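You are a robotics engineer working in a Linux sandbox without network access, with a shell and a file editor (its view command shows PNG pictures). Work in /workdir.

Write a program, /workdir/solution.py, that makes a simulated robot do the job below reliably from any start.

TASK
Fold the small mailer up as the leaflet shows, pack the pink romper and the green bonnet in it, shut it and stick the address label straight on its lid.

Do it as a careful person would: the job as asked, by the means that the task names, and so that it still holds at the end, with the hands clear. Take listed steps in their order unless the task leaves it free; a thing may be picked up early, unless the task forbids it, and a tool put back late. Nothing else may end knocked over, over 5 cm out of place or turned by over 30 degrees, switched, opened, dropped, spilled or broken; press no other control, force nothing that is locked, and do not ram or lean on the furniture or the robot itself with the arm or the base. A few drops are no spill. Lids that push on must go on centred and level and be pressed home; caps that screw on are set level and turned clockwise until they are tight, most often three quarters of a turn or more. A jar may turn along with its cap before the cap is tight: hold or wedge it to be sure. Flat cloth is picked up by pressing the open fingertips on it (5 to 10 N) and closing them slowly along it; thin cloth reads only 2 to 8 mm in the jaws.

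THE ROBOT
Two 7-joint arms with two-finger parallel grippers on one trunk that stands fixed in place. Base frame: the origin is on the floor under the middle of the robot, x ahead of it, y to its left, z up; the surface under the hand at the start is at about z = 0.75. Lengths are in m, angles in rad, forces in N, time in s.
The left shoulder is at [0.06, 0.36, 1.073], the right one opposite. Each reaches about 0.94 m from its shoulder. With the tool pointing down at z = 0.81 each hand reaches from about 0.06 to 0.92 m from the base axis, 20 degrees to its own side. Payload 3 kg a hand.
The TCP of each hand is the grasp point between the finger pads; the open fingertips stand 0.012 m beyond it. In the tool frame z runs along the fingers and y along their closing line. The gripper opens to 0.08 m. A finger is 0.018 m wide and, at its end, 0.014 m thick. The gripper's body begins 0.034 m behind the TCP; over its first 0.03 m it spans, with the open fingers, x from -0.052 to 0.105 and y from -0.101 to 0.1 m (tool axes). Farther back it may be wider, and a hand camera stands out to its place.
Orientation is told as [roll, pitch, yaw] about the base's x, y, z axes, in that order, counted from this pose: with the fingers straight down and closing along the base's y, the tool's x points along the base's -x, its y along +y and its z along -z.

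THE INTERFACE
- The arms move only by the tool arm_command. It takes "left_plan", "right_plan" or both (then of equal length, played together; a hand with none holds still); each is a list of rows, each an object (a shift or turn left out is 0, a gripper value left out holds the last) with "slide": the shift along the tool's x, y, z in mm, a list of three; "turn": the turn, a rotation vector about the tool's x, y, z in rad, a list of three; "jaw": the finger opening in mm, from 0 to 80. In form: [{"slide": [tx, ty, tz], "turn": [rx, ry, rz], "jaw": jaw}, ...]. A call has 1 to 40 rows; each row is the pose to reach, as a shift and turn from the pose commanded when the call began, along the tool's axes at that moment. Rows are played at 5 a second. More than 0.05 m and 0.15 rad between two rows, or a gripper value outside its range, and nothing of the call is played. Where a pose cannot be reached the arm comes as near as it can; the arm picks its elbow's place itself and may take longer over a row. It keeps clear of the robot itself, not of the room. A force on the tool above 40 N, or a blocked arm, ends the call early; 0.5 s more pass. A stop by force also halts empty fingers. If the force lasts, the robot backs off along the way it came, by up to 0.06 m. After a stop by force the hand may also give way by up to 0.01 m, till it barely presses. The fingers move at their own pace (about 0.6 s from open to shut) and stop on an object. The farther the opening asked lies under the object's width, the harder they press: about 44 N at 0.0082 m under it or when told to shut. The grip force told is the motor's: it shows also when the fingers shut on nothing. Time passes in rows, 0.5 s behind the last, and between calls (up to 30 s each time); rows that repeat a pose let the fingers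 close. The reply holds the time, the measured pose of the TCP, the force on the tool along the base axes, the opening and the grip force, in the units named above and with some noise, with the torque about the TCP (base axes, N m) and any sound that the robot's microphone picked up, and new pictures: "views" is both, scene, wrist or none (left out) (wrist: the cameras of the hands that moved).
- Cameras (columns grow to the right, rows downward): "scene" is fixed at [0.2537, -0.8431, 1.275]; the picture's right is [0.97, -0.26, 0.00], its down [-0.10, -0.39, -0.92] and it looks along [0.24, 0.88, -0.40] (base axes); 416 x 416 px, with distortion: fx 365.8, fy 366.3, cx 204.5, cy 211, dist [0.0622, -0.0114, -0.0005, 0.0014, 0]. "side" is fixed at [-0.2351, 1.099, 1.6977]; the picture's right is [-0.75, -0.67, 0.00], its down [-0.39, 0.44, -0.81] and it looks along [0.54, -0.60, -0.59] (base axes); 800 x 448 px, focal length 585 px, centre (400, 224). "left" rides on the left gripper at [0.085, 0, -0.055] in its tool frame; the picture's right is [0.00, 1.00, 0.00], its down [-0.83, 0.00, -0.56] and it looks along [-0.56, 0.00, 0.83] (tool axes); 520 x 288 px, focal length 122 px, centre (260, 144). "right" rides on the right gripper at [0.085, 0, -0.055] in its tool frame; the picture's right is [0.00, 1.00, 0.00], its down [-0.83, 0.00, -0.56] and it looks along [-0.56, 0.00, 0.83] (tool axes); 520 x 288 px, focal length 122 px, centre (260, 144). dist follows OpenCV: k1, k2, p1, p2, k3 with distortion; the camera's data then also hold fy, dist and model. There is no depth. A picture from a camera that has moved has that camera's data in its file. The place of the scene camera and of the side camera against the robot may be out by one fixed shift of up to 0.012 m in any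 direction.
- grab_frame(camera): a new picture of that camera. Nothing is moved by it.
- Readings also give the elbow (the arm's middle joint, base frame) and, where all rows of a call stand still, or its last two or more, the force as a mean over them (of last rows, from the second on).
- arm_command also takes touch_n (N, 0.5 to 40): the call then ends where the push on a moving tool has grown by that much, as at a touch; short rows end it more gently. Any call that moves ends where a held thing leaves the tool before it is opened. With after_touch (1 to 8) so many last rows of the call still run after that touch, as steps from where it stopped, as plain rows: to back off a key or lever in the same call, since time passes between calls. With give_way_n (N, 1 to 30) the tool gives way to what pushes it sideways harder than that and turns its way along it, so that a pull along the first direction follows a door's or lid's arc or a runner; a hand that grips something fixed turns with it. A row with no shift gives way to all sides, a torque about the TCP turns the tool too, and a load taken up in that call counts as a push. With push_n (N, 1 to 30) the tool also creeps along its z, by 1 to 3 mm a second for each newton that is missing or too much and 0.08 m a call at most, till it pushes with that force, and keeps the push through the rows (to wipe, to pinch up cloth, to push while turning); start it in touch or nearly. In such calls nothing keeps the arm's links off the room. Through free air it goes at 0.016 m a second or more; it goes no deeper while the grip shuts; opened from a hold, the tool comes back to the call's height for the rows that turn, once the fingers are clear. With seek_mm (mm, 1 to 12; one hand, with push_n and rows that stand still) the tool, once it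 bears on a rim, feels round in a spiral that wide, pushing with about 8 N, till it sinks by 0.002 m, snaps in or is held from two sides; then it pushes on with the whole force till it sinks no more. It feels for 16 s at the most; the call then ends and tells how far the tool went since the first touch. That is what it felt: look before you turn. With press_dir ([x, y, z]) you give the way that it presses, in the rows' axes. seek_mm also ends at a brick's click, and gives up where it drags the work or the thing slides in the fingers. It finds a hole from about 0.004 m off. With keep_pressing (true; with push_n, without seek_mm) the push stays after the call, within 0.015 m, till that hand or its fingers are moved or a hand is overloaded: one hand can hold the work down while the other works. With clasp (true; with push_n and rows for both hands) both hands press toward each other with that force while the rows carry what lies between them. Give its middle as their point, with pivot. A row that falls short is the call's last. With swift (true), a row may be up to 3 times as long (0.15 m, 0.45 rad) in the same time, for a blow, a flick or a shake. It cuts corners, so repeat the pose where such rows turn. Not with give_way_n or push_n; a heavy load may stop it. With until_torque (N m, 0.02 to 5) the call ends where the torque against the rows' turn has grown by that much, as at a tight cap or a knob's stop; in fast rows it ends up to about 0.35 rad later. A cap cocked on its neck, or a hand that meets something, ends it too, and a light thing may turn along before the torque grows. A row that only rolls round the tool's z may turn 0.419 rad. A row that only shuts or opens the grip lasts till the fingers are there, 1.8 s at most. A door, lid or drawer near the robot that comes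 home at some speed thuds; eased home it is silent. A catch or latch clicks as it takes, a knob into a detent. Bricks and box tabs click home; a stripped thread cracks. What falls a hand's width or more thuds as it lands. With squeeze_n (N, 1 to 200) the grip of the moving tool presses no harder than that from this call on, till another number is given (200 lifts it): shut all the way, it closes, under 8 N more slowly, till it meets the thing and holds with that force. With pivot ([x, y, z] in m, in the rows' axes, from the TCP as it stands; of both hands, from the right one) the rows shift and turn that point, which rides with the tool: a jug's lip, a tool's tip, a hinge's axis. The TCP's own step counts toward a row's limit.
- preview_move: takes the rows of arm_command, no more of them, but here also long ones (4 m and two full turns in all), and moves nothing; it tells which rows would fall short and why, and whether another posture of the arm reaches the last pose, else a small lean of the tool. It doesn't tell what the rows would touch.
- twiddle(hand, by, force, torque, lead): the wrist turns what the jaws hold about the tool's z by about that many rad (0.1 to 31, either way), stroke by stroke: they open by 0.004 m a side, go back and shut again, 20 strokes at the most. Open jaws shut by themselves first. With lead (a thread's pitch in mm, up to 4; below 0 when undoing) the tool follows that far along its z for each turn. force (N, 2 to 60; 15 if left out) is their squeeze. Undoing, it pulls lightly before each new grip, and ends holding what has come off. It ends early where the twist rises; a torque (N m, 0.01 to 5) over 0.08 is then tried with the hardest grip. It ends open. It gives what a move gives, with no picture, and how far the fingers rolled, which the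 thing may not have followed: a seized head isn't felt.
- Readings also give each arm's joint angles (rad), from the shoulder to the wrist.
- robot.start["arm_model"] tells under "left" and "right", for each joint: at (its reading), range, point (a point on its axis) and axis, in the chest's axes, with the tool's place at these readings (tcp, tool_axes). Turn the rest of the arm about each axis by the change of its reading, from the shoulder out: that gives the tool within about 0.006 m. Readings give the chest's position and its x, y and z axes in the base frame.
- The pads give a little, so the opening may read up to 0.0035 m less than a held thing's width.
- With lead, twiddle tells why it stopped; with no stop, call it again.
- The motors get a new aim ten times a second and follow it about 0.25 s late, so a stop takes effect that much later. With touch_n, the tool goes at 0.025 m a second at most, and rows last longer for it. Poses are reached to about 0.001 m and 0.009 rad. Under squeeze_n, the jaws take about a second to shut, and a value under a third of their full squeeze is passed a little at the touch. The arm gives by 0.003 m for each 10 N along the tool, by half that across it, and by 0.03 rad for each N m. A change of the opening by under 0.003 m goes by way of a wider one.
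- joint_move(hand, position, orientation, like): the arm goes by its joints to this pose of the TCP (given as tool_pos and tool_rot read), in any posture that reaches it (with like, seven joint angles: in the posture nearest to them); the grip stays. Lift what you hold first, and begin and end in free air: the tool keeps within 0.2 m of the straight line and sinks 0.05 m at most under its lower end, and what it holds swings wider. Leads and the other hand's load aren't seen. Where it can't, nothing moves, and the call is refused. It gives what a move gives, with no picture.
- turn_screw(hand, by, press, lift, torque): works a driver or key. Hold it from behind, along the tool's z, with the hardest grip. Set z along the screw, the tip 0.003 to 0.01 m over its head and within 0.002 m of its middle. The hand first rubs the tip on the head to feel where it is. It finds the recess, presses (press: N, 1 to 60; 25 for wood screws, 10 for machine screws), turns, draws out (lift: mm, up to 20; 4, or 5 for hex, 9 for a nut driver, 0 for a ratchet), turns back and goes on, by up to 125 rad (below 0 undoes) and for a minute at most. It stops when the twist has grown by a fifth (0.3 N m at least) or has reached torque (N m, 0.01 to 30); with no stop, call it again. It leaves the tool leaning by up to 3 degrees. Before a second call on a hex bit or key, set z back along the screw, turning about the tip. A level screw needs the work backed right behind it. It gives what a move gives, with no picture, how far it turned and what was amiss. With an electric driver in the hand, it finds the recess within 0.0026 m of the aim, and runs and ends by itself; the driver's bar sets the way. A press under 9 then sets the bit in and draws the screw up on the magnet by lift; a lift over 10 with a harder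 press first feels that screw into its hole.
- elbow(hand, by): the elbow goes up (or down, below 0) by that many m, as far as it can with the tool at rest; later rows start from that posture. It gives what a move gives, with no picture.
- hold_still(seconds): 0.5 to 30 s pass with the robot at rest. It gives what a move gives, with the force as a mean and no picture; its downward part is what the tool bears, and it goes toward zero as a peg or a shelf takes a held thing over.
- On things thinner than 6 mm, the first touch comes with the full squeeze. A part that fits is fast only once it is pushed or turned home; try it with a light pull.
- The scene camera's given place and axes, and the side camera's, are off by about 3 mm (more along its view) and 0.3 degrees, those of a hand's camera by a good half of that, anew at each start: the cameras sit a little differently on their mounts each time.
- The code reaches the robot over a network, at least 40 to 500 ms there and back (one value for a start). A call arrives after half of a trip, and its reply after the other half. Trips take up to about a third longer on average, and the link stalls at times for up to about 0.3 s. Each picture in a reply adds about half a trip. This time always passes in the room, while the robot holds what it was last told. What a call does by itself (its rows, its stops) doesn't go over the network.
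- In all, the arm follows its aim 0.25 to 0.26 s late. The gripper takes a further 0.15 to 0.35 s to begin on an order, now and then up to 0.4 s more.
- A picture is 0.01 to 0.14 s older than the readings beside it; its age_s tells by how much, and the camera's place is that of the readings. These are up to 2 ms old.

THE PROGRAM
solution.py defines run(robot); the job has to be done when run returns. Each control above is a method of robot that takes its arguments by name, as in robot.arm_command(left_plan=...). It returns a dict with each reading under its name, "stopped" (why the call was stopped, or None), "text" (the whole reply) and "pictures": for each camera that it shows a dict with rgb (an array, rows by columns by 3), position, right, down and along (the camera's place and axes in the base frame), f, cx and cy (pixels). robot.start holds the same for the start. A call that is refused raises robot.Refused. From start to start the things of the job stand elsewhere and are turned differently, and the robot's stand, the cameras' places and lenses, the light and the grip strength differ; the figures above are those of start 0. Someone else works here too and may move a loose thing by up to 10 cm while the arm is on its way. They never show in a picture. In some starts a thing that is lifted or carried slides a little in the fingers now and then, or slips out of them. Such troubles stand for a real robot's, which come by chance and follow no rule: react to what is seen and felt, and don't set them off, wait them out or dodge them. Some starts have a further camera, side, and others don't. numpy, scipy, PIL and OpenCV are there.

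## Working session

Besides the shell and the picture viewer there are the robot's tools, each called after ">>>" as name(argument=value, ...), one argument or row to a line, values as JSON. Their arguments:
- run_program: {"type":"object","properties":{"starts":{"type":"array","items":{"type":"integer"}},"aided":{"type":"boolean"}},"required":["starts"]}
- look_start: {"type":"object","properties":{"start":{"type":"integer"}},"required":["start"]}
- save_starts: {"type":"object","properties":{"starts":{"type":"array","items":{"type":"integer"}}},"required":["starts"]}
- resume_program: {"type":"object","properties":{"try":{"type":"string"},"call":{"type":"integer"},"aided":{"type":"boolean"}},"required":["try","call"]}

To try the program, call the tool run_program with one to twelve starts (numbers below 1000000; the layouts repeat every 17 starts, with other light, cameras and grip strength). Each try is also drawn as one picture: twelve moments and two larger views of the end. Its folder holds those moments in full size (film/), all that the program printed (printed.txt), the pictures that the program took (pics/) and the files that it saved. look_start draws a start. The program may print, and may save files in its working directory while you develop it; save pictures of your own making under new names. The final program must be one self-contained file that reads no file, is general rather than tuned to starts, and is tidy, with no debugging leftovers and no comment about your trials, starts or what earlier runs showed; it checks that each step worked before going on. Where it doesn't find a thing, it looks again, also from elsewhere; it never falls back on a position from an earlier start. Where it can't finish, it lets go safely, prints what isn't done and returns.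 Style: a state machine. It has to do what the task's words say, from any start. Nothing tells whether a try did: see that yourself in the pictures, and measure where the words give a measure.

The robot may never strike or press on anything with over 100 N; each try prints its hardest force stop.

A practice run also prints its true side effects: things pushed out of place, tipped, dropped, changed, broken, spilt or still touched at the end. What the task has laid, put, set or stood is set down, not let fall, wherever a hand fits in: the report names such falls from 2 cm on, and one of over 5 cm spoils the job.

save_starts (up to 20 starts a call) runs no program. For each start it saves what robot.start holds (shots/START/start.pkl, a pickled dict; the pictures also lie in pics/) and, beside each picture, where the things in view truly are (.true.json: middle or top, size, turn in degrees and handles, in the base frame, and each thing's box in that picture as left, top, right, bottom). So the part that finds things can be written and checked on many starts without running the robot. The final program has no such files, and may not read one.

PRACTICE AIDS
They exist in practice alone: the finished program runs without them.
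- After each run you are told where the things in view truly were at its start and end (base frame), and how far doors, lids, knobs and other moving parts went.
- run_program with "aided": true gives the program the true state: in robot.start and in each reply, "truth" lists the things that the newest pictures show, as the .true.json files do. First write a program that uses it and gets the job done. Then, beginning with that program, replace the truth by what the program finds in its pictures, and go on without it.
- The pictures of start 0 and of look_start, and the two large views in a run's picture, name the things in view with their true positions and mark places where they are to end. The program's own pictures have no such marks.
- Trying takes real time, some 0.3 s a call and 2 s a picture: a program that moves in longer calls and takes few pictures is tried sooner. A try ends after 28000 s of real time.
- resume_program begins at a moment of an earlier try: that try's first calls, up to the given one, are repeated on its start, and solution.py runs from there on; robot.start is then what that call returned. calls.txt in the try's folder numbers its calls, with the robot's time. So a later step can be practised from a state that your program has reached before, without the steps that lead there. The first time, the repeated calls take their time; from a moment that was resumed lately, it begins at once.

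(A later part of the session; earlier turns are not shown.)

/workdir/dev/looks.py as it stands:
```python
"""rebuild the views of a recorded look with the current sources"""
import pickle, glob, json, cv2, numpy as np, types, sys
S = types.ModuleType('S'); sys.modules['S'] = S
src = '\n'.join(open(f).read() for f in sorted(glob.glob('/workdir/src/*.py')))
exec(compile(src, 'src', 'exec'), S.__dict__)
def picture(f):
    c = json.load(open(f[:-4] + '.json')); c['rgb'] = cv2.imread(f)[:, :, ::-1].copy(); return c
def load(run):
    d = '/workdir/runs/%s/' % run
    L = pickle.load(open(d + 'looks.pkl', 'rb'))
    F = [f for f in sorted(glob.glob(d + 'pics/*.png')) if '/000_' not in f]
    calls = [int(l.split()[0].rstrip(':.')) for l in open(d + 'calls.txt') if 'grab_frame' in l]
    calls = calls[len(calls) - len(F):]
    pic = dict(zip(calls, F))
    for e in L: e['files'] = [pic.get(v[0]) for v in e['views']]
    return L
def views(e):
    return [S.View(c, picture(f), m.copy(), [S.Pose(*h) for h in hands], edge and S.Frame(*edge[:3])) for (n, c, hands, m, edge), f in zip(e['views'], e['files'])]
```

```bash
cd /workdir; ls; wc -l src/*; ls runs | tail -20
```

```text
build.py
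clear.py
dev
ik.py
mock.py
mont.py
pics
runs
shots
solution.py
src
start0
t1.py
t10.py
t11.py
t12.py
t13.py
t14.py
t15.py
t16.py
t17.py
t18.py
t19.py
t2.py
t20.py
t21.py
t22.py
t23.py
t24.py
t25.py
t26.py
t27.py
t28.py
t3.py
t4.py
t5.py
t6.py
t7.py
t8.py
t9.py
tr.sh
v
vis.py
  176 src/a_geometry.py
  170 src/b_arms.py
  126 src/c_views.py
  155 src/d_fit.py
  100 src/e_things.py
   76 src/f_eyes.py
  148 src/g_paths.py
  420 src/h_job.py
  324 src/i_job2.py
 1695 total
076_start61
076_start63
076_start64
076_start67
077_start43
078_start43
079_start43
080_start43
081_start68
081_start69
081_start70
081_start71
081_start73
081_start74
081_start76
081_start78
081_start79
081_start80
081_start82
081_start83
```

```bash
cd /workdir; cat src/i_job2.py
```

```text
    # ---- the garments

    def pack_romper(self):
        self.pack('pink', 30)
        return 'pack_bonnet'

    def pack_bonnet(self):
        self.pack('green', 33)
        return 'crease_flaps'

    def pack(self, colour, height):
        arms = self.arms
        arms.move(RIGHT, lookout(-20, 235, 215))
        if self.is_packed(colour):
            return
        self.pick_garment(colour)
        arms.frame = self.box

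        def held(x, y, z):
            return tip_at((x, y, z), attitude(lean=13))
        arms.move(LEFT, held(-22, 170, 175), held(-7, 15, 175), settle=1)
        if arms.width(LEFT) < 1:
            raise Trouble(f'the {colour} garment slipped from the fingers')
        arms.move(LEFT, held(-5, 15, height + 55), held(-3, 28, height + 22), held(-2, 36, height), step=20, settle=2)
        arms.jaws(LEFT, 44)
        del self.put_down[LEFT]
        arms.move(LEFT, held(-7, 34, 110), held(-30, 40, 180), step=25)
        if not self.is_packed(colour):
            raise Trouble(f'the {colour} garment is not in the mailer')
        self.look(front=3, back=3)

    def is_packed(self, colour):
        self.arms.move(LEFT, lookout(-10, 40, 215), settle=2)
        return self.eyes.packed(colour, self.box) > 1000

    def seek_garment(self, colour):
        arms, edge = self.arms, self.eyes.table_edge
        arms.frame = BASE
        for x, y in ((190, 370), (170, 500), (260, 180)):
            place = Frame(edge.x + x, self.middle + y)
            arms.move(LEFT, lookout(min(place.x + 40, 655), place.y - 40, 260), settle=2)
            ends = self.eyes.garment(colour, place, 250)
            if ends and np.linalg.norm(ends[0].origin - self.box.origin) > HALF_WIDTH + 25:
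                return ends
        raise Trouble(f'the {colour} garment is not to be seen')

    def pick_garment(self, colour):
        """Presses the open fingers on one end of the garment and shuts them along it."""
        arms, ends = self.arms, self.seek_garment(colour)
        for _ in range(4):
            aimed_at = arms.frame = self.end_in_reach(ends)
            arms.move(LEFT, garment_pinch(150), garment_pinch(40), settle=2)
            ends = self.eyes.garment(colour, aimed_at, 120)
            if ends and np.linalg.norm(ends[0].origin - aimed_at.origin) < 12:
                arms.frame = min(ends, key=lambda end: abs(end.yaw - aimed_at.yaw))
                if self.pinch_up():
                    self.put_down[LEFT] = partial(self.put_garment_back, arms.frame)
                    arms.shift(LEFT, (0, 0, 130))
                    return
                ends = None
            arms.move(LEFT, arms.aimed(LEFT).shifted(z=110).opened(78))
            ends = ends or self.seek_garment(colour)
        raise Trouble(f'the {colour} garment could not be picked up')

    def end_in_reach(self, ends):
        for end in ends:
            self.arms.frame = end
            if self.arms.reaches(LEFT, [garment_pinch(z) for z in (150, 40, 4)]):
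                return end
        raise Trouble('the garment is out of reach')

    def pinch_up(self):
        arms = self.arms
        arms.move(LEFT, garment_pinch(22), step=12, settle=1)
        if not arms.move(LEFT, garment_pinch(4), step=3, touch_n=3):
            return False
        arms.jaws(LEFT, 78, 78, 78, 62, 46, 30, 15, 0, 0, push_n=10)
        arms.shift(LEFT, (0, 0, 40), step=15, settle=1)
        return arms.width(LEFT) > 1

    def put_garment_back(self, place):
        arms = self.arms
        if arms.width(LEFT) > 1:
            arms.frame = place
            here = arms.aimed(LEFT)
            arms.move(LEFT, here.shifted(z=max(0.0, 190 - here.tcp[2])), garment_pinch(175).opened(0))
            arms.move(LEFT, garment_pinch(22).opened(0), garment_pinch(22), step=20, settle=2)

    # ---- the lid

    def crease_flaps(self):
        """The right hand holds the front wall while the left folds the lid's tuck flap and its left wing."""
        arms = self.arms
        self.look_from_above(front=3, back=3, lid=3)
        grip = (88, 50.0, 57.0, 35.0)
        self.park(LEFT)
        self.hold_wall(RIGHT, *grip, jaw=26)
        self.carry(RIGHT, wall_grip(*grip), WORK_X - 5, float(np.clip(-25, self.middle - 45, self.middle + 75)))
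        lid = Lid(self.box.folds['back'])
        start = lid.tuck_push(0, 22)
        arms.move(LEFT, tip_at((-20, 90, 270), start.axes, 0), start.shifted(z=65), start, settle=1)
        arms.move(LEFT, *[lid.tuck_push(fold) for fold in (0, 15, 30, 45, 60, 75, 90, 100, 112, 121)], step=8, settle=2)
        arms.move(LEFT, lid.tuck_push(100), lid.tuck_push(80), lid.tuck_push(52), lid.tuck_push(52, 25), step=25)
        arms.move(LEFT, arms.aimed(LEFT).shifted(5, 25, 30), tip_at((30, 130, 270), attitude()))
        self.crease_wing(LEFT, lid)
        self.let_go(RIGHT)
        arms.shift(RIGHT, (-30, 60, 40))
        self.expect(LEFT, tuck=58, wing=88)
        self.look_from_above(LEFT, back=3, lid=4, tuck=10, wing=12)
        if self.box.folds['tuck'] < 40 or self.fold(LEFT, 'wing') < 65:
            raise Trouble("the lid's tuck flap or left wing did not stay folded")
        return 'crease_right_wing'

    def crease_right_wing(self):
        arms = self.arms
        self.park(RIGHT)
        arms.move(LEFT, edge_pin(-110, 170), edge_pin(-90, 85), edge_pin(-49, 76), settle=1)
        arms.move(LEFT, edge_pin(-49, 66), step=3)
        arms.pin(LEFT, 14)
        self.crease_wing(RIGHT, Lid(self.box.folds['back']))
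        arms.unpin(LEFT)
        arms.shift(LEFT, (-50, 0, 10), (-60, 40, 110))
        self.expect(RIGHT, wing=88)
        self.look_from_above(RIGHT, back=3, lid=4, tuck=6, wing=12)
        if self.fold(RIGHT, 'wing') < 65:
            raise Trouble("the lid's right wing did not stay folded")
        return 'shut'

    def crease_wing(self, side, lid):
        arms, start = self.arms, lid.wing_push(0, gap=24)
        arms.move(side, start.shifted(0, 75, 70), start.shifted(0, 40, 20), start, settle=1)
        arms.move(side, *[lid.wing_push(fold) for fold in range(0, 106, 15)],
                  lid.wing_push(120, 39), lid.wing_push(132, 36), lid.wing_push(142, 34), step=8, settle=1)
        arms.move(side, lid.wing_push(153, 32), step=4, settle=2)
        arms.wait(20)
        clear = lid.wing_push(70, gap=25)
        arms.move(side, lid.wing_push(140, 34), *[lid.wing_push(fold) for fold in (120, 95, 70)],
                  clear, clear.shifted(-10, 50, 50), step=25)

    def shut(self):
        """The right hand pins the mailer. The left pinches the tuck flap, carries it down inside and presses."""
        arms, folds = self.arms, self.box.folds
        lid, tip, rest = Lid(91), folds['back'] + folds['lid'] - 90, folds['tuck']
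        self.park(LEFT)
        self.park(RIGHT)
        arms.move(RIGHT, side_pin(190).shifted(-20, 50), side_pin(110).shifted(y=20), side_pin(78), settle=2)
        arms.move(RIGHT, side_pin(67), step=3)
        arms.pin(RIGHT, 24)
        start = lid.front_finger(tip, rest, -25, 14)
        arms.move(LEFT, start.shifted(-20, 30, 70), start.shifted(0, 0, 25), start, settle=2)
        arms.move(LEFT, *[lid.front_finger(*step, -25) for step in (
            (tip, rest), (7, rest + 4), (11, max(70, rest + 9)), (13, max(82, rest + 16)))], step=4)
        arms.move(LEFT, lid.front_finger(14, 93, -27), step=4, settle=1)
        arms.move(LEFT, lid.pinch(18, 35).opened(46), step=4, settle=1)
        arms.jaws(LEFT, 35, settle=1)
        arms.move(LEFT, *[lid.pinch(tip, 35) for tip in (24, 30, 38, 46, 54)], lid.rear_finger(60, 24, 35), step=5, settle=1)
        arms.move(LEFT, *[lid.rear_finger(tip, lean, 35, 30, out) for tip, lean, out in (
            (66, 24, 0), (70, 20, 0), (75, 14, 0), (80, 6, 0), (85, -4, 1), (89, -8, 2))], step=4, turn=4, settle=2)
        arms.pin(LEFT, 12)
        arms.wait(30)
        arms.unpin(LEFT)
        arms.shift(LEFT, (0, 0, 25), (0, 20, 110), step=20)
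        arms.unpin(RIGHT)
        arms.shift(RIGHT, (0, 20, 30), (0, 50, 110))
        self.expect(back=90, lid=91, tuck=88)
        self.look_from_above(front=3, lid=8)
        if self.lid_gap() > 14:
            raise Trouble('the lid did not stay shut')
        return 'pick_label'

    def lid_gap(self):
        return max(0.0, LID * cos(self.box.folds['back'] + self.box.folds['lid'] - 90))

    # ---- the label

    def seek_label(self):
        """The label's frame on its feeder."""
        arms, edge = self.arms, self.eyes.table_edge
        for x, y in ((125, 375), (200, 450), (200, 250)):
            place = arms.frame = Frame(edge.x + x, self.middle - y)
            arms.move(RIGHT, lookout(60, -30, 230), settle=2)
            label = self.eyes.label('right', place, 130, 44, LABEL_HEIGHT)
            if label:
                arms.frame = label
                arms.move(RIGHT, lookout(50, 0, 150), settle=2)
                label = self.eyes.label('right', label, 110, 24, LABEL_HEIGHT)
            if label:
                return label
        raise Trouble('the label is not to be seen')

    def pick_label(self):
        """Pinches the label's free end from the side and lifts it as the jaws shut."""
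        arms = self.arms
        self.park(RIGHT)
        label = arms.frame = self.seek_label()
        arms.home(RIGHT, HOME.shifted(0, 80, 30))

        def pinch(y, z, jaw, slope=38):
            return label_pinch((LABEL_GRIP[0], y, z), slope, jaw, skew)
        for skew in (0, 10, -12, -24):
            if arms.reaches(RIGHT, [pinch(70, 170, 34), pinch(55, 89, 34), pinch(17.5, 62, 34), pinch(14, 170, 0, 50)]):
                break
        else:
            raise Trouble('the label is out of reach')
        arms.move(RIGHT, pinch(70, 170, 34), pinch(55, 89, 34), settle=2)
        seen = self.eyes.label('right', label, 15, 8, LABEL_HEIGHT)
        if not seen or np.linalg.norm(seen.origin - label.origin) > 7:
            raise Trouble('the label has moved')
        arms.move(RIGHT, pinch(17.5, 62, 34), step=12, settle=2)
        arms.move(RIGHT, pinch(17.5, 66, 24), pinch(17.5, 69, 24), settle=3)
        arms.move(RIGHT, pinch(17.5, 74, 14), pinch(16.5, 86, 7), pinch(13.5, 100, 0), pinch(10.5, 110, 0), settle=4)
        arms.move(RIGHT, pinch(10.5, 175, 0, 50), step=15, settle=1)
        self.label_grip = (*LABEL_GRIP, skew)
        return 'lay_label'

    def label_pose(self, slope, y, rise):
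        """The right hand's pose that holds the label square to the mailer, its line of bend at `y`, `rise` above the lid."""
        x, grip, skew = self.label_grip
        behind = grip - LABEL_BEND
        return label_pinch((x, y + behind * cos(slope), LID_TOP + rise + behind * sin(slope)), slope, 0, skew, GRIP_DEPTH)

    def measure_label_grip(self):
        """The left camera looks how the label sits in the right hand. Tells by how much it had turned, or None."""
        x, y, skew = self.label_grip
        hand = self.arms.measured(RIGHT)
        axes = hand.axes @ attitude(0, skew, -90).T @ rot('x', -3)
        plane = Plane(hand.point((0, 0, FINGERTIP[2] - GRIP_DEPTH)) + axes @ (-x, y, 0), axes)
        found = self.eyes.held_label('left', plane)
        if not found:
            return None
        x, y, _ = (x - found[0], -y - found[1], 0) @ rot('z', found[2])
        self.label_grip = (x, -y, skew + found[2])
        return abs(found[2])

    def lay_label(self):
        """Rolls the label onto the lid with the jaws shut, so that it cannot turn, presses, and peels the finger off."""
        arms, pose = self.arms, self.label_pose
        arms.frame = self.box
        arms.move(LEFT, lookout(40, 150, 200), lookout(40, 140, 135))
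        arms.move(RIGHT, pose(50, -4, 100), settle=2)
        for _ in range(3):
            if arms.width(RIGHT) > 1.5:
                arms.jaws(RIGHT, 24, 24, 24, 0, settle=4)
        for _ in range(3):
            arms.move(RIGHT, pose(50, -4, 45), settle=3)
            turned = self.measure_label_grip()
            if turned is None:
                arms.shift(RIGHT, (0, 30, 90))
                return 'rub_label' if self.label_on_lid() else 'pick_label'
            if turned < 2:
                break
        arms.move(LEFT, lookout(40, 280, 240))
        arms.move(RIGHT, pose(50, -4, 29), pose(70, 3, 25), pose(90, 7, 23), pose(98, 8, 22), step=4, settle=2)
        if not arms.move(RIGHT, pose(98, 8.5, -14), step=1.5, touch_n=4):
            raise Trouble('the lid was not felt')
        press = {'push_n': 8, 'press_dir': arms.downward(RIGHT)}
        arms.move(RIGHT, settle=5, **press)
        for openings in (4, 8), (12, 16), (20, 25), (30, 35, 40, 45, 50, 55, 60):
            here = arms.aimed(RIGHT)
            arms.move(RIGHT, *[Pose(here.point((0, (jaw - here.jaw) / 2, 0)), here.axes, jaw) for jaw in openings],
                      settle=3, **press)
        arms.shift(RIGHT, (0, 0, 30), (0, 30, 100), step=15)
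        return 'rub_label'

    def label_on_lid(self):
        self.look_from_above(lid=4)
        return self.eyes.label('left', self.box, 40, 24, LID_TOP + self.lid_gap() / 2)

    def rub_label(self):
        arms, label = self.arms, self.label_on_lid()
        if not label:
            return 'lay_label'
        top = LID_TOP + self.lid_gap() / 2
        arms.move(RIGHT, lookout(-20, 290, 230))
        arms.frame = label
        arms.move(LEFT, tip_at((31, 0, 130), attitude()))
        for jaw, x in product((0, 29), (31, 10, -10, -31)):
            arms.move(LEFT, tip_at((x, 0, top + 14), attitude(), jaw), settle=2)
            arms.move(LEFT, tip_at((x, 0, LID_TOP - 8), attitude()), step=3, touch_n=5)
            arms.move(LEFT, settle=4, push_n=9)
            arms.shift(LEFT, (0, 0, 18))
        arms.shift(LEFT, (0, 30, 100))
        label = self.label_on_lid()
        if not label or self.lid_gap() > 14:
            raise Trouble('the label or the lid has come up again')
        askew = abs(label.yaw - self.box.yaw)
        print('The mailer is packed, shut and labelled.' if askew < 6 else
              f'Not done: the label is not straight, but sticks {askew:.0f} degrees askew.')
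        return None

    # ---- the machine

    def clear_hands(self):
        """After trouble: brings both hands clear of the work, setting down what they hold."""
        free, holding = [side for side in SIDE if side not in self.put_down], list(self.put_down)
        for side in free + holding + free:
            self.arms.frame = self.box or BASE
            if side in self.put_down:
                with suppress(Trouble):
                    self.let_go(side)
            with suppress(Trouble):
                self.arms.withdraw(side)

    def run(self, state='survey'):
        visits, in_doubt = Counter(), None
        while state:
            visits[state] += 1
            if visits[state] > MOST_VISITS:
                left_to_do = list(STATES.values())[list(STATES).index(state):]
                print('Not done: ' + '; '.join(what for what, _ in left_to_do) + '.')
                return
            try:
                if in_doubt is not None:
                    self.look_from_above(**in_doubt)
                state, in_doubt = getattr(self, state)(), None
            except Trouble as trouble:
                what, in_doubt = STATES[state]
                print(f'Could not {what}: {trouble}.')
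                self.clear_hands()


def run(robot):
    Job(robot).run()
```

```bash
cd /workdir; cat tr.sh; grep -n -i "state\|could not\|garment" runs/081_start70/trace.txt | head -60; cat runs/081_start70/printed.txt | tail -20
```

```text
#!/bin/bash
# tr.sh RUN FROM [TO]: compact trace
sed -n "/$2/,/${3:-NEVER}/p" runs/$1/trace.txt | sed -E 's/ (lbe|lfe|rbe|rfe|li|lo|lt|ri|ro|rt)-?[0-9]+\b//g; s/: the force on the tool changed by as much as was asked[^[]*/ touch /; s/F\((-?[01]) (-?[01]) (-?[01])\)//g; s/look_from_above/lfa/' | grep -v "lfa.*joint_move" | cut -c1-${W:-200}
186:215 t559 seek_garment:1427  L(481.4 428.0 259.6)F(0 1 -0)w0.1  [rbe89 rfe89 ri95 ro90 rt84 box(561 54 0) y0 t0]
187:   GARMENT pink got [358. 587. -81.] true ([0.357, 0.588, 0.758], -261.0, 0)
189:218 t564 pick_garment:1438  L(-0.9 49.6 39.1)F(0 0 -0)w78.1
190:   GARMENT pink got [357. 592. -80.] true ([0.357, 0.588, 0.758], -261.0, 0)
195:224 t581 pick_garment:1444  L(0.4 48.7 169.9)F(-0 -0 0)w5.7
207:237 t606 seek_garment:1427  L(478.8 429.4 256.0)F(-1 1 -0)w0.2  [rbe89 rfe89 ri95 ro90 rt84 box(561 54 0) y0 t0]
208:   GARMENT green got [ 404.  462. -117.] true ([0.404, 0.462, 0.759], -116.0, 3)
210:240 t612 pick_garment:1438  L(0.1 45.8 35.7)F(-0 -0 0)w77.5
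211:   GARMENT green got None true ([0.404, 0.462, 0.759], -116.0, 3)
212:242 t614 pick_garment:1447  L(1.3 47.2 145.0)F(0 1 -0)w77.5
213:243 t618 seek_garment:1427  L(480.6 427.9 258.1)F(0 -0 1)w0.0
214:   GARMENT green got [ 404.  463. -114.] true ([0.404, 0.462, 0.759], -116.0, 3)
216:246 t624 pick_garment:1438  L(2.1 48.8 37.5)F(-0 -1 0)w78.0
217:   GARMENT green got None true ([0.404, 0.462, 0.759], -116.0, 3)
218:248 t626 pick_garment:1447  L(3.5 49.0 147.6)F(-0 0 -1)w78.0
219:249 t630 seek_garment:1427  L(480.0 427.1 257.9)F(0 1 0)w0.4
220:   GARMENT green got [ 404.  463. -115.] true ([0.404, 0.462, 0.759], -116.0, 3)
222:252 t636 pick_garment:1438  L(2.7 48.4 37.2)F(-1 -0 0)w77.9
223:   GARMENT green got None true ([0.404, 0.462, 0.759], -116.0, 3)
224:254 t639 pick_garment:1447  L(0.5 49.4 148.3)F(0 1 0)w77.9
225:255 t643 seek_garment:1427  L(480.2 427.5 256.4)F(-0 -0 0)w0.1
226:   GARMENT green got [ 404.  463. -115.] true ([0.404, 0.462, 0.759], -116.0, 3)
228:258 t649 pick_garment:1438  L(1.3 48.5 37.2)F(-1 0 -0)w77.9
229:   GARMENT green got None true ([0.404, 0.462, 0.759], -116.0, 3)
230:260 t651 pick_garment:1447  L(1.2 48.4 147.4)F(0 -1 0)w77.9
231:261 t655 seek_garment:1427  L(480.8 427.2 256.6)F(1 -0 -1)w0.0
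232:   GARMENT green got [ 405.  462. -116.] true ([0.404, 0.462, 0.759], -116.0, 3)
233:!! TROUBLE the green garment could not be picked up
243:273 t673 seek_garment:1427  L(479.2 430.6 259.2)F(-0 -0 -1)w0.0  [rbe89 rfe89 ri95 ro90 rt84 box(561 54 0) y0 t0]
244:   GARMENT green got [ 404.  462. -117.] true ([0.404, 0.462, 0.759], -116.0, 3)
246:276 t680 pick_garment:1438  L(-0.3 48.0 40.2)F(0 -1 -0)w77.8
247:   GARMENT green got None true ([0.404, 0.462, 0.759], -116.0, 3)
248:278 t682 pick_garment:1447  L(-0.4 48.6 150.5)F(-0 0 0)w77.8
249:279 t686 seek_garment:1427  L(482.0 429.1 259.7)F(-0 0 0)w0.0
250:   GARMENT green got [ 404.  463. -113.] true ([0.404, 0.462, 0.759], -116.0, 3)
252:282 t692 pick_garment:1438  L(1.5 46.9 39.2)F(0 0 1)w78.5
253:   GARMENT green got None true ([0.404, 0.462, 0.759], -116.0, 3)
254:284 t694 pick_garment:1447  L(0.4 46.2 150.5)F(0 1 1)w78.5
255:285 t698 seek_garment:1427  L(481.3 429.1 258.9)F(-0 0 -0)w0.0
256:   GARMENT green got [ 404.  463. -115.] true ([0.404, 0.462, 0.759], -116.0, 3)
258:288 t705 pick_garment:1438  L(0.1 48.9 38.3)F(-0 0 1)w77.7
259:   GARMENT green got None true ([0.404, 0.462, 0.759], -116.0, 3)
260:290 t707 pick_garment:1447  L(0.2 47.6 147.9)F(0 -0 0)w77.7
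261:291 t711 seek_garment:1427  L(481.1 429.3 259.7)F(-0 1 -0)w0.0
262:   GARMENT green got [ 404.  463. -116.] true ([0.404, 0.462, 0.759], -116.0, 3)
264:294 t717 pick_garment:1438  L(-0.8 48.1 40.1)F(-0 0 -1)w78.5
265:   GARMENT green got None true ([0.404, 0.462, 0.759], -116.0, 3)
266:296 t719 pick_garment:1447  L(1.0 49.5 151.2)F(-0 0 -0)w78.5
267:297 t724 seek_garment:1427  L(481.1 429.5 259.6)F(0 1 -0)w0.2
268:   GARMENT green got [ 403.  463. -113.] true ([0.404, 0.462, 0.759], -116.0, 3)
269:!! TROUBLE the green garment could not be picked up
279:309 t741 seek_garment:1427  L(480.9 430.5 259.1)F(-1 -1 -0)w0.2  [rbe89 rfe89 ri95 ro90 rt84 box(561 54 0) y0 t0]
280:   GARMENT green got [ 403.  464. -114.] true ([0.404, 0.462, 0.759], -116.0, 3)
282:312 t747 pick_garment:1438  L(-0.5 46.5 40.3)F(-1 -0 -0)w78.4
283:   GARMENT green got [ 402.  461. -108.] true ([0.404, 0.462, 0.759], -116.0, 3)
288:318 t759 pick_garment:1444  L(-2.0 47.0 171.1)F(-0 -0 -1)w5.6
TROUBLE pack_bonnet 262 the green garment could not be picked up
Could not pack the bonnet: the green garment could not be picked up.
TROUBLE pack_bonnet 298 the green garment could not be picked up
Could not pack the bonnet: the green garment could not be picked up.
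The mailer is packed, shut and labelled.
END rub_label t=1152 wall=2621
```

```bash
cd /workdir; cat src/e_things.py src/f_eyes.py
```

```text
# ------------------------------------------------------------------------ finding the garments and the label

GARMENT_SIZE, GARMENT_HEIGHT = (53.0, 148.0), 10.0
LABEL_SIZE = (80.0, 60.0)


class Plane(NamedTuple):
    """A frame of any slope."""
    origin: np.ndarray
    axes: np.ndarray

    def to_base(self, points):
        return self.origin + np.asarray(points, float) @ self.axes.T


def best_rectangle(image, cell, size, candidates, band):
    """Of the candidates (x, y, yaw from the plan's middle), the one that is brightest against what lies round it.

    Returns it and its contrast. The plan is nan where it is hidden."""
    along, depth = np.meshgrid(np.linspace(-0.42, 0.42, 9), band * np.array([0.3, 0.65, 1.0]))
    probes = []
    for axis, way in ((0, 1), (0, -1), (1, 1), (1, -1)):
        for inward in (1, -1):
            probe = np.stack([way * (size[axis] / 2 - inward * depth), along * size[1 - axis]], -1).reshape(-1, 2)
            probes.append(probe[:, ::-1] if axis else probe)
    probes, best = np.array(probes) / cell, (None, -np.inf)
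    middle, limit = (np.array(image.shape) - 1) / 2, np.array(image.shape) - 1
    xs, ys, yaws = candidates
    places = np.stack(np.meshgrid(xs, ys, indexing='ij'), -1).reshape(-1, 2)
    for yaw in yaws:
        cells = np.rint(middle + places[:, None, None] / cell + probes @ rot('z', yaw)[:2, :2].T).astype(int)
        cells = np.clip(cells, 0, limit)
        values = image[cells[..., 0], cells[..., 1]]
        steps = values[:, ::2] - values[:, 1::2]
        sides = np.nansum(steps, -1) / np.maximum(np.isfinite(steps).sum(-1), 14)
        contrast = (sides.mean(1) + np.sort(sides, 1)[:, :2].mean(1)) / 2
        if contrast.max() > best[1]:
            best = ((*places[contrast.argmax()], yaw), float(contrast.max()))
    return best


def around(centre, spans, steps):
    return [middle + np.arange(-span, span + step / 2, step) for middle, span, step in zip(centre, spans, steps)]


def visible_plan(view, image, frame, half_size, height, cell):
    seen = view.plan(view.clear, frame, half_size, height, cell) > 0.9
    return np.where(seen, view.plan(image, frame, half_size, height, cell), np.nan)


def garment_colour(view, colour):
    if colour == 'pink':
        return view.clear & (view.red > 0.14) & (view.blue > 0.44) & (view.rgb.max(2) > 45)
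    return view.clear & (view.red < -0.14) & (view.blue + 0.25 * view.red < 0.5) & (view.rgb.max(2) > 45)


def find_garment(view, colour, near, span):
    """The frame of the bagged garment within `span` of the frame `near`, its y along the bag, or None."""
    cell, half = 2.0, (span + 90, span + 90)
    colours = garment_colour(view, colour)
    patch = (view.plan(colours, near, half, GARMENT_HEIGHT, cell) > 0.5).astype(np.uint8)
    count, labels = cv2.connectedComponents(cv2.morphologyEx(patch, cv2.MORPH_CLOSE, np.ones((5, 5), np.uint8)))
    found = []
    for k in range(1, count):
        points = np.argwhere(labels == k) * cell - half
        if not 1200 < len(points) * cell ** 2 < 8000:
            continue
        lengthwise = np.linalg.eigh(np.cov(points.T))[1][:, 1]
        x, y, _ = near.to_base((*points.mean(0), 0))
        guess, size = Frame(x, y, near.yaw + heading(*lengthwise) - 90), (80, 130)
        blue = visible_plan(view, view.blue, guess, size, GARMENT_HEIGHT, 1.0)
        table = view.plan(view.table, guess, size, GARMENT_HEIGHT, 1.0) > 0.5
        if table.sum() < 3000:
            continue
        bag = np.clip((blue - np.nanmedian(blue[table])) / 0.3, 0, 1)
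        bag += 0.5 * view.plan(colours, guess, size, GARMENT_HEIGHT, 1.0)
        (x, y, yaw), contrast = best_rectangle(bag, 1.0, GARMENT_SIZE, around((0, 0, 0), (14, 36, 20), (2, 2, 2)), 14)
        found.append((contrast, Frame(*guess.to_base((x, y, 0))[:2], guess.yaw + yaw)))
    contrast, garment = max(found, key=lambda pair: pair[0], default=(0, None))
    return garment if contrast > 0.35 else None


def find_label(view, plane, span, turn, height=0.0):
    """The label's x, y and yaw in a plane, within `span` and `turn` of its middle, or None."""
    whiteness = np.log(view.rgb.min(2) + 10)
    half = (span + 65, span + 65)
    rough, contrast = best_rectangle(visible_plan(view, whiteness, plane, half, height, 1.0), 1.0, LABEL_SIZE,
                                     around((0, 0, 0), (span, span, turn), (3, 3, 4)), 7)
    if contrast < 0.2:
        return None
    image = visible_plan(view, view.rgb.min(2), plane, half, height, 0.4)
    return best_rectangle(image, 0.4, LABEL_SIZE, around(rough, (3.2, 3.2, 4), (0.4, 0.4, 0.5)), 3.5)[0]


def find_left_end(views, x, y):
    """The y at which the free table ends, at `x` and to the left of a blank that lies at `y`."""
    frame, half, cell = Frame(x, y), (50, 420), 4.0
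    free = np.max([view.plan(view.table | view.card, frame, half, cell=cell) for view in views], 0) > 0.5
    taken = np.flatnonzero(np.convolve(free.mean(0) < 0.7, np.ones(5), 'same') == 5) * cell - half[1]
    return y + float(taken[taken > BLANK_REACH].min(initial=half[1]))
# ---------------------------------------------------------------------------------------------------- the eyes

WRIST_MOUNT = np.array([1.7, 1.7, 1.7, 0.2, 0.2, 0.2])
MOUNT_SPREADS = {'left': WRIST_MOUNT, 'right': WRIST_MOUNT, 'scene': np.array([7, 7, 8, 0.3, 0.3, 0.3])}
ALL_CAMERAS = tuple(MOUNT_SPREADS)
SETTLED = {'x': 4.0, 'y': 4.0, 'yaw': 2.0}
MOVED = {'x': 50.0, 'y': 50.0, 'yaw': 12.0}
GOOD_MATCH, FAIR_MATCH, BAD_MATCH = 0.02, 0.04, 0.09


class Eyes:
    """Takes pictures and finds the things of the job in them."""

    def __init__(self, robot, arms):
        self.robot, self.arms = robot, arms
        self.mounts = {camera: np.zeros(6) for camera in ALL_CAMERAS}
        self.table_edge = None

    def views(self, *cameras):
        hands = [self.arms.measured(side).opened(self.arms.width(side)) for side in SIDE]
        return [View(camera, self.robot.grab_frame(camera=camera)['pictures'][camera], self.mounts[camera],
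                     hands, self.table_edge) for camera in cameras]

    def blank(self, views):
        """The flat blank, wherever it lies, or None."""
        guesses = [Mailer(x, y) for x in range(300, 701, 100) for y in range(-200, 201, 100)]
        blank = search(max(guesses, key=lambda guess: overlap(guess, views)), views, MOVED)
        blank, _ = fit_edges(blank, views, MOVED)
        return blank if mismatch(blank, views) < FAIR_MATCH else None

    def calibrate(self, blank, views):
        """Learns how each camera sits on its mount from several views of the flat blank."""
        for mount in self.mounts.values():
            mount[:] = 0
        blank, _ = fit_edges(blank, views, MOVED, MOUNT_SPREADS)
        if mismatch(blank, views) > FAIR_MATCH:
            raise Trouble('the views of the blank do not agree')
        return blank

    def mailer(self, expected, views, folds):
        """The mailer near where it is expected or, failing that, farther off. `folds` are the uncertain creases."""
        found = []
        for place in (SETTLED, MOVED):
            rough = search(expected, views, {**place, **folds})
            mailer, _ = fit_edges(rough, views, {**SETTLED, **folds})
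            found.append((mismatch(mailer, views), mailer))
            if found[-1][0] < GOOD_MATCH:
                return mailer
        wrong, mailer = min(found, key=lambda pair: pair[0])
        if wrong > BAD_MATCH:
            raise Trouble('the mailer does not look as it should')
        return mailer

    def garment(self, colour, near, span):
        """The garment's frame, turned so that its free end lies along +y, or None."""
        view, = self.views('left')
        garment = find_garment(view, colour, near, span)
        if garment is None:
            return None
        ends = [Frame(garment.x, garment.y, (garment.yaw + turn + 215) % 360 - 215) for turn in (0, 180)]
        return sorted(ends, key=lambda end: abs(end.yaw + 35))

    def packed(self, colour, box):
        """How much of the garment's colour shows within the mailer's walls, in square mm."""
        view, = self.views('left')
        tint = (view.red > 0.07) & (view.blue > 0.41) if colour == 'pink' else (view.red < -0.05) & (view.blue > 0.2)
        return float(view.plan(tint & view.clear & (view.rgb.max(2) > 45), box, (40, 90), 20).sum()) * 4

    def label(self, camera, near, span, turn, height):
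        """The frame of a label that lies level, `height` above the table and within `span` and `turn` of `near`."""
        found = find_label(self.views(camera)[0], near, span, turn, height)
        return found and Frame(*near.to_base((*found[:2], 0))[:2], near.yaw + found[2])

    def held_label(self, camera, plane):
        """The label's x, y and yaw in the plane in which a hand holds it, or None."""
        return find_label(self.views(camera)[0], plane, 18, 24)
```

```bash
cd /workdir; ls runs/081_start70/pics | sed -n 1,200p | tr '\n' ' ' | cut -c1-3000; cat src/c_views.py; cat /tmp/reg.py
```

```text
000_left.json 000_left.png 000_right.json 000_right.png 000_scene.json 000_scene.png 000_side.json 000_side.png 005_left.json 005_left.png 006_right.json 006_right.png 009_left.json 009_left.png 010_right.json 010_right.png 011_scene.json 011_scene.png 013_left.json 013_left.png 014_right.json 014_right.png 017_left.json 017_left.png 018_right.json 018_right.png 019_scene.json 019_scene.png 025_left.json 025_left.png 026_right.json 026_right.png 027_scene.json 027_scene.png 042_left.json 042_left.png 043_right.json 043_right.png 044_scene.json 044_scene.png 050_left.json 050_left.png 051_right.json 051_right.png 052_scene.json 052_scene.png 069_left.json 069_left.png 070_right.json 070_right.png 071_scene.json 071_scene.png 081_left.json 081_left.png 082_right.json 082_right.png 083_scene.json 083_scene.png 089_left.json 089_left.png 090_right.json 090_right.png 091_scene.json 091_scene.png 106_left.json 106_left.png 107_right.json 107_right.png 108_scene.json 108_scene.png 119_left.json 119_left.png 120_right.json 120_right.png 121_scene.json 121_scene.png 139_left.json 139_left.png 140_right.json 140_right.png 141_scene.json 141_scene.png 146_left.json 146_left.png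 147_right.json 147_right.png 148_scene.json 148_scene.png 177_left.json 177_left.png 178_right.json 178_right.png 179_scene.json 179_scene.png 189_left.json 189_left.png 190_right.json 190_right.png 191_scene.json 191_scene.png 209_left.json 209_left.png 210_right.json 210_right.png 211_scene.json 211_scene.png 216_left.json 216_left.png 217_right.json 217_right.png 218_scene.json 218_scene.png 239_left.json 239_left.png 240_right.json 240_right.png 241_scene.json 241_scene.png 244_left.json 244_left.png 246_left.json 246_left.png 249_left.json 249_left.png 261_left.json 261_left.png 262_left.json 262_left.png 263_right.json 263_right.png 264_scene.json 264_scene.png 267_left.json 267_left.png 269_left.json 269_left.png 272_left.json 272_left.png 275_left.json 275_left.png 278_left.json 278_left.png 282_left.json 282_left.png 285_left.json 285_left.png 288_left.json 288_left.png 291_left.json 291_left.png 294_left.json 294_left.png 300_left.json 300_left.png 301_right.json 301_right.png 302_scene.json 302_scene.png 305_left.json 305_left.png 307_left.json 307_left.png 310_left.json 310_left.png 313_left.json 313_left.png 316_left.json 316_left.png 319_left.json 319_left.png 323_left.json 323_left.png 326_left.json 326_left.png 329_left.json 329_left.png 332_left.json 332_left.png 337_left.json 337_left.png 338_right.json 338_right.png 339_scene.json 339_scene.png 342_left.json 342_left.png 344_left.json 344_left.png 347_left.json 347_left.png 359_left.json 359_left.png 360_left.json 360_left.png 361_right.json 361_right.png 362_scene.json 362_scene.png 366_left.json 366_left.png 
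# ---------------------------------------------------------------------------------------------------- pictures

TABLE_TINT = (0.0, -0.55)   # log(R/G) and log(B/G); all other colours are told against the table's, as it is seen
TABLE_DEPTH = 560.0         # from the table's front edge to the stacked cartons, which are brown like the mailer


def sample(image, pixels):
    pixels = (np.asarray(pixels) - 0.5).astype(np.float32)
    return cv2.remap(image, pixels[..., 0], pixels[..., 1], cv2.INTER_LINEAR)


def paint(mask, pixels, value=1):
    if len(pixels) > 2:
        cv2.fillPoly(mask, [((np.clip(pixels, -3e4, 3e4) - 0.5) * 16).astype(np.int32)], value, shift=4)


def hand_parts(jaw):
    """Corner points of the palm and the fingers' parts in the tool's frame, a little oversize."""
    def block(depth, *levels):
        return np.array([(x, y, z) for x in (-depth, depth) for z, *across in levels for y in across], float)
    parts = [block(23, (-33, -104, 104), (-50, -104, 104))]
    for inner in (jaw / 2, -jaw / 2 - 1e-3):
        out = math.copysign(1, inner)
        parts.append(block(11, (13, inner - out, inner + 16 * out), (-6, inner - out, inner + 17 * out)))
        parts.append(block(12, (-5, inner + out, inner + 17 * out), (-24, inner + 9 * out, inner + 29 * out),
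                           (-36, inner + 4 * out, inner + 29 * out)))
    return parts


class View:
    """A picture, the camera that took it, and which of its pixels show card and which the table."""

    def __init__(self, camera, picture, mount, hands=(), table_edge=None):
        self.camera, self.mount = camera, mount
        self.position = np.array(picture['position'], float) * 1000
        self.axes = np.array([picture['right'], picture['down'], picture['along']], float)
        self.focus = np.array([picture['f'], picture.get('fy', picture['f'])], float)
        self.centre = np.array([picture['cx'], picture['cy']], float)
        self.distortion = np.array(picture.get('dist', np.zeros(5)), float)
        self.rgb = np.asarray(picture['rgb'], np.float32)
        self.shape = self.rgb.shape[:2]
        self.clear = self.clear_of(hands)
        self.classify(table_edge)

    def placed(self, mount=None):
        """The camera's place and axes, corrected by how it sits on its mount (a shift and a turn)."""
        mount = self.mount if mount is None else mount
        return self.position + mount[:3] @ self.axes, Rotation.from_rotvec(np.radians(mount[3:])).as_matrix() @ self.axes

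    def project(self, points, mount=None):
        """Pixels of points in the base frame; nan for those behind the camera."""
        position, axes = self.placed(mount)
        local = (np.asarray(points, float) - position) @ axes.T
        flat = local[..., :2] / np.where(local[..., 2:] > 8, local[..., 2:], np.nan)
        if self.distortion.any():
            k1, k2, p1, p2, k3 = self.distortion
            x, y = flat[..., 0], flat[..., 1]
            r2 = np.minimum(x * x + y * y, 1.5)
            gain = 1 + r2 * (k1 + r2 * (k2 + r2 * k3))
            flat = np.stack([x * gain + 2 * p1 * x * y + p2 * (r2 + 2 * x * x),
                             y * gain + 2 * p2 * x * y + p1 * (r2 + 2 * y * y)], -1)
        return self.centre + self.focus * flat

    def clear_of(self, hands):
        """The pixels that the given hands (poses in the base frame) leave free."""
        clear = np.ones(self.shape, np.uint8)
        for hand in hands:
            for part in hand_parts(hand.jaw):
                pixels = self.project(hand.tcp + part @ hand.axes.T)
                if np.isfinite(pixels).all():
                    paint(clear, cv2.convexHull(pixels.astype(np.float32))[:, 0], 0)
        if self.camera in SIDE.values():
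            clear[-self.shape[0] // 7:] = 0
        return clear.astype(bool)

    def within(self, table_edge):
        """The pixels that look at the table's plane short of the cartons."""
        rows, columns = np.indices(self.shape)
        flat = (np.stack([columns, rows], -1) + 0.5 - self.centre) / self.focus
        rays = np.dstack([flat, np.ones(self.shape)]) @ self.axes
        reach = (TABLE - self.position[2]) / np.minimum(rays[..., 2], -1e-3)
        x, y = (self.position[k] + reach * rays[..., k] for k in (0, 1))
        near, far = (100, 1000) if table_edge is None else (table_edge.x - 90, table_edge.x + TABLE_DEPTH)
        return (rays[..., 2] < 0) & (near < x) & (x < far) & (abs(y) < 750)

    def classify(self, table_edge):
        soft = cv2.GaussianBlur(self.rgb, (0, 0), 0.7) + 8
        red, blue = np.log(soft[..., 0] / soft[..., 1]), np.log(soft[..., 2] / soft[..., 1])
        usable = self.clear & self.within(table_edge) & (soft[..., 1] > 26)
        olive = usable & (red + 0.35 * blue < -0.1) & (blue < -0.3)
        table_red, table_blue = (np.median(red[olive]), np.median(blue[olive])) if olive.sum() > 200 else TABLE_TINT
        self.red, self.blue = red - table_red, blue - table_blue
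        self.table = usable & (abs(self.red) < 0.07) & (self.blue < 0.28) & (soft[..., 0] < 225)
        self.card = usable & (abs(self.red - 0.23) < 0.13) & (abs(self.blue - 0.13) < 0.28)
        self.evidence = self.card.astype(np.float32) - self.table
        self.table_brightness = np.median(self.rgb[self.table][:, 1]) if self.table.any() else 0.0
        self.lit_card = self.card & (self.rgb[..., 1] > 0.75 * self.table_brightness)

    def plan(self, image, frame, half_size, height=0.0, cell=2.0):
        """The image as seen from straight above on a level plane. Rows run along x and columns along y."""
        x, y = (np.arange(-half, half + cell / 2, cell) for half in half_size)
        points = np.stack(np.broadcast_arrays(x[:, None], y[None, :], height), -1)
        return sample(np.asarray(image, np.float32), np.nan_to_num(self.project(frame.to_base(points)), nan=-9))


def find_table_edge(views, beside):
    """A frame on the table's front edge, level with the place `beside`, its x pointing into the table."""
    frame, half, cell = Frame(400, beside.y), (300, 280), 1.0
    points = []
    for view in views:
        table = view.plan(view.table, frame, half, cell=cell)[:, ::8] > 0.5
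        clear = view.plan(view.clear, frame, half, cell=cell)[:, ::8] > 0.5
        for k in range(table.shape[1]):
            runs = np.flatnonzero(np.convolve(table[:, k], np.ones(8), 'valid') == 8)
            if len(runs) and runs[0] > 15 and clear[runs[0] - 15:runs[0], k].all():
                points.append((frame.x - half[0] + (runs[0] - 0.5) * cell, k * 8 * cell - half[1]))
    if len(points) < 30:
        return None
    x, y = np.array(points).T
    lines = [(slope, x[k] - slope * y[k]) for slope in np.linspace(-0.2, 0.2, 41) for k in range(0, len(x), 5)]
    slope, at = max(lines, key=lambda line: np.sum(abs(x - line[0] * y - line[1]) < 2.5))
    on_edge = abs(x - slope * y - at) < 3
    if on_edge.sum() < 25:
        return None
    slope, at = np.polyfit(y[on_edge], x[on_edge], 1)
    return Frame(at, beside.y, -heading(1, slope))
import sys,glob,os,pickle,math; sys.path.insert(0,'/workdir/dev')
from looks import *
out=[]
for d in sorted(glob.glob('/workdir/runs/06[6-9]*')+glob.glob('/workdir/runs/07*')):
    try: L=load(os.path.basename(d))
    except Exception as e: continue
    g=[];p=[]
    for e in L:
        if None in e['files']: continue
        name={'pink':'pink romper','green':'green bonnet'}.get(e.get('colour'))
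        t=(e['truth'] or {}).get(name)
        if e['kind']=='garment':
            v,=views(e); f=S.find_garment(v,e['colour'],S.Frame(*e['near'][:3]),e['span'])
            n=int(S.garment_colour(v,e['colour']).sum())
            if f is None: g.append('%s:NONE'%e['colour'][0])
            elif t: g.append('%s:%.0f/%.0f'%(e['colour'][0],math.hypot(f.x-t['centre'][0]*1000,f.y-t['centre'][1]*1000),(f.yaw-t.get('yaw',90)+180)%180-90))
            else: g.append('%s:?'%e['colour'][0])
        if e['kind']=='packed':
            v,=views(e); E=S.Eyes(None,None); E.views=lambda *a:[v]; box=S.Mailer(*e['box'])
            inside=t and np.linalg.norm(box.from_base(np.array(t['centre'])*1000)[:2])<90
            p.append('%s%s%.0f'%(e['colour'][0],'+' if inside else '-',E.packed(e['colour'],box)))
    if g or p: print(os.path.basename(d),' '.join(g),'|',' '.join(p))
```

```bash
cd /workdir; cat dev/looks.py; python3 -c "
from PIL import Image
ims=[Image.open('runs/081_start70/pics/%s_left.png'%k).convert('RGB') for k in ('267','269','275','344')]
W,H=ims[0].size
o=Image.new('RGB',(W*2,H*2))
for i,m in enumerate(ims): o.paste(m,((i%2)*W,(i//2)*H))
o.resize((W*3,H*3)).save('v/g70.png')"
```

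```text
"""rebuild the views of a recorded look with the current sources"""
import pickle, glob, json, cv2, numpy as np, types, sys
S = types.ModuleType('S'); sys.modules['S'] = S
src = '\n'.join(open(f).read() for f in sorted(glob.glob('/workdir/src/*.py')))
exec(compile(src, 'src', 'exec'), S.__dict__)
def picture(f):
    c = json.load(open(f[:-4] + '.json')); c['rgb'] = cv2.imread(f)[:, :, ::-1].copy(); return c
def load(run):
    d = '/workdir/runs/%s/' % run
    L = pickle.load(open(d + 'looks.pkl', 'rb'))
    F = [f for f in sorted(glob.glob(d + 'pics/*.png')) if '/000_' not in f]
    calls = [int(l.split()[0].rstrip(':.')) for l in open(d + 'calls.txt') if 'grab_frame' in l]
    calls = calls[len(calls) - len(F):]
    pic = dict(zip(calls, F))
    for e in L: e['files'] = [pic.get(v[0]) for v in e['views']]
    return L
def views(e):
    return [S.View(c, picture(f), m.copy(), [S.Pose(*h) for h in hands], edge and S.Frame(*edge[:3])) for (n, c, hands, m, edge), f in zip(e['views'], e['files'])]
```

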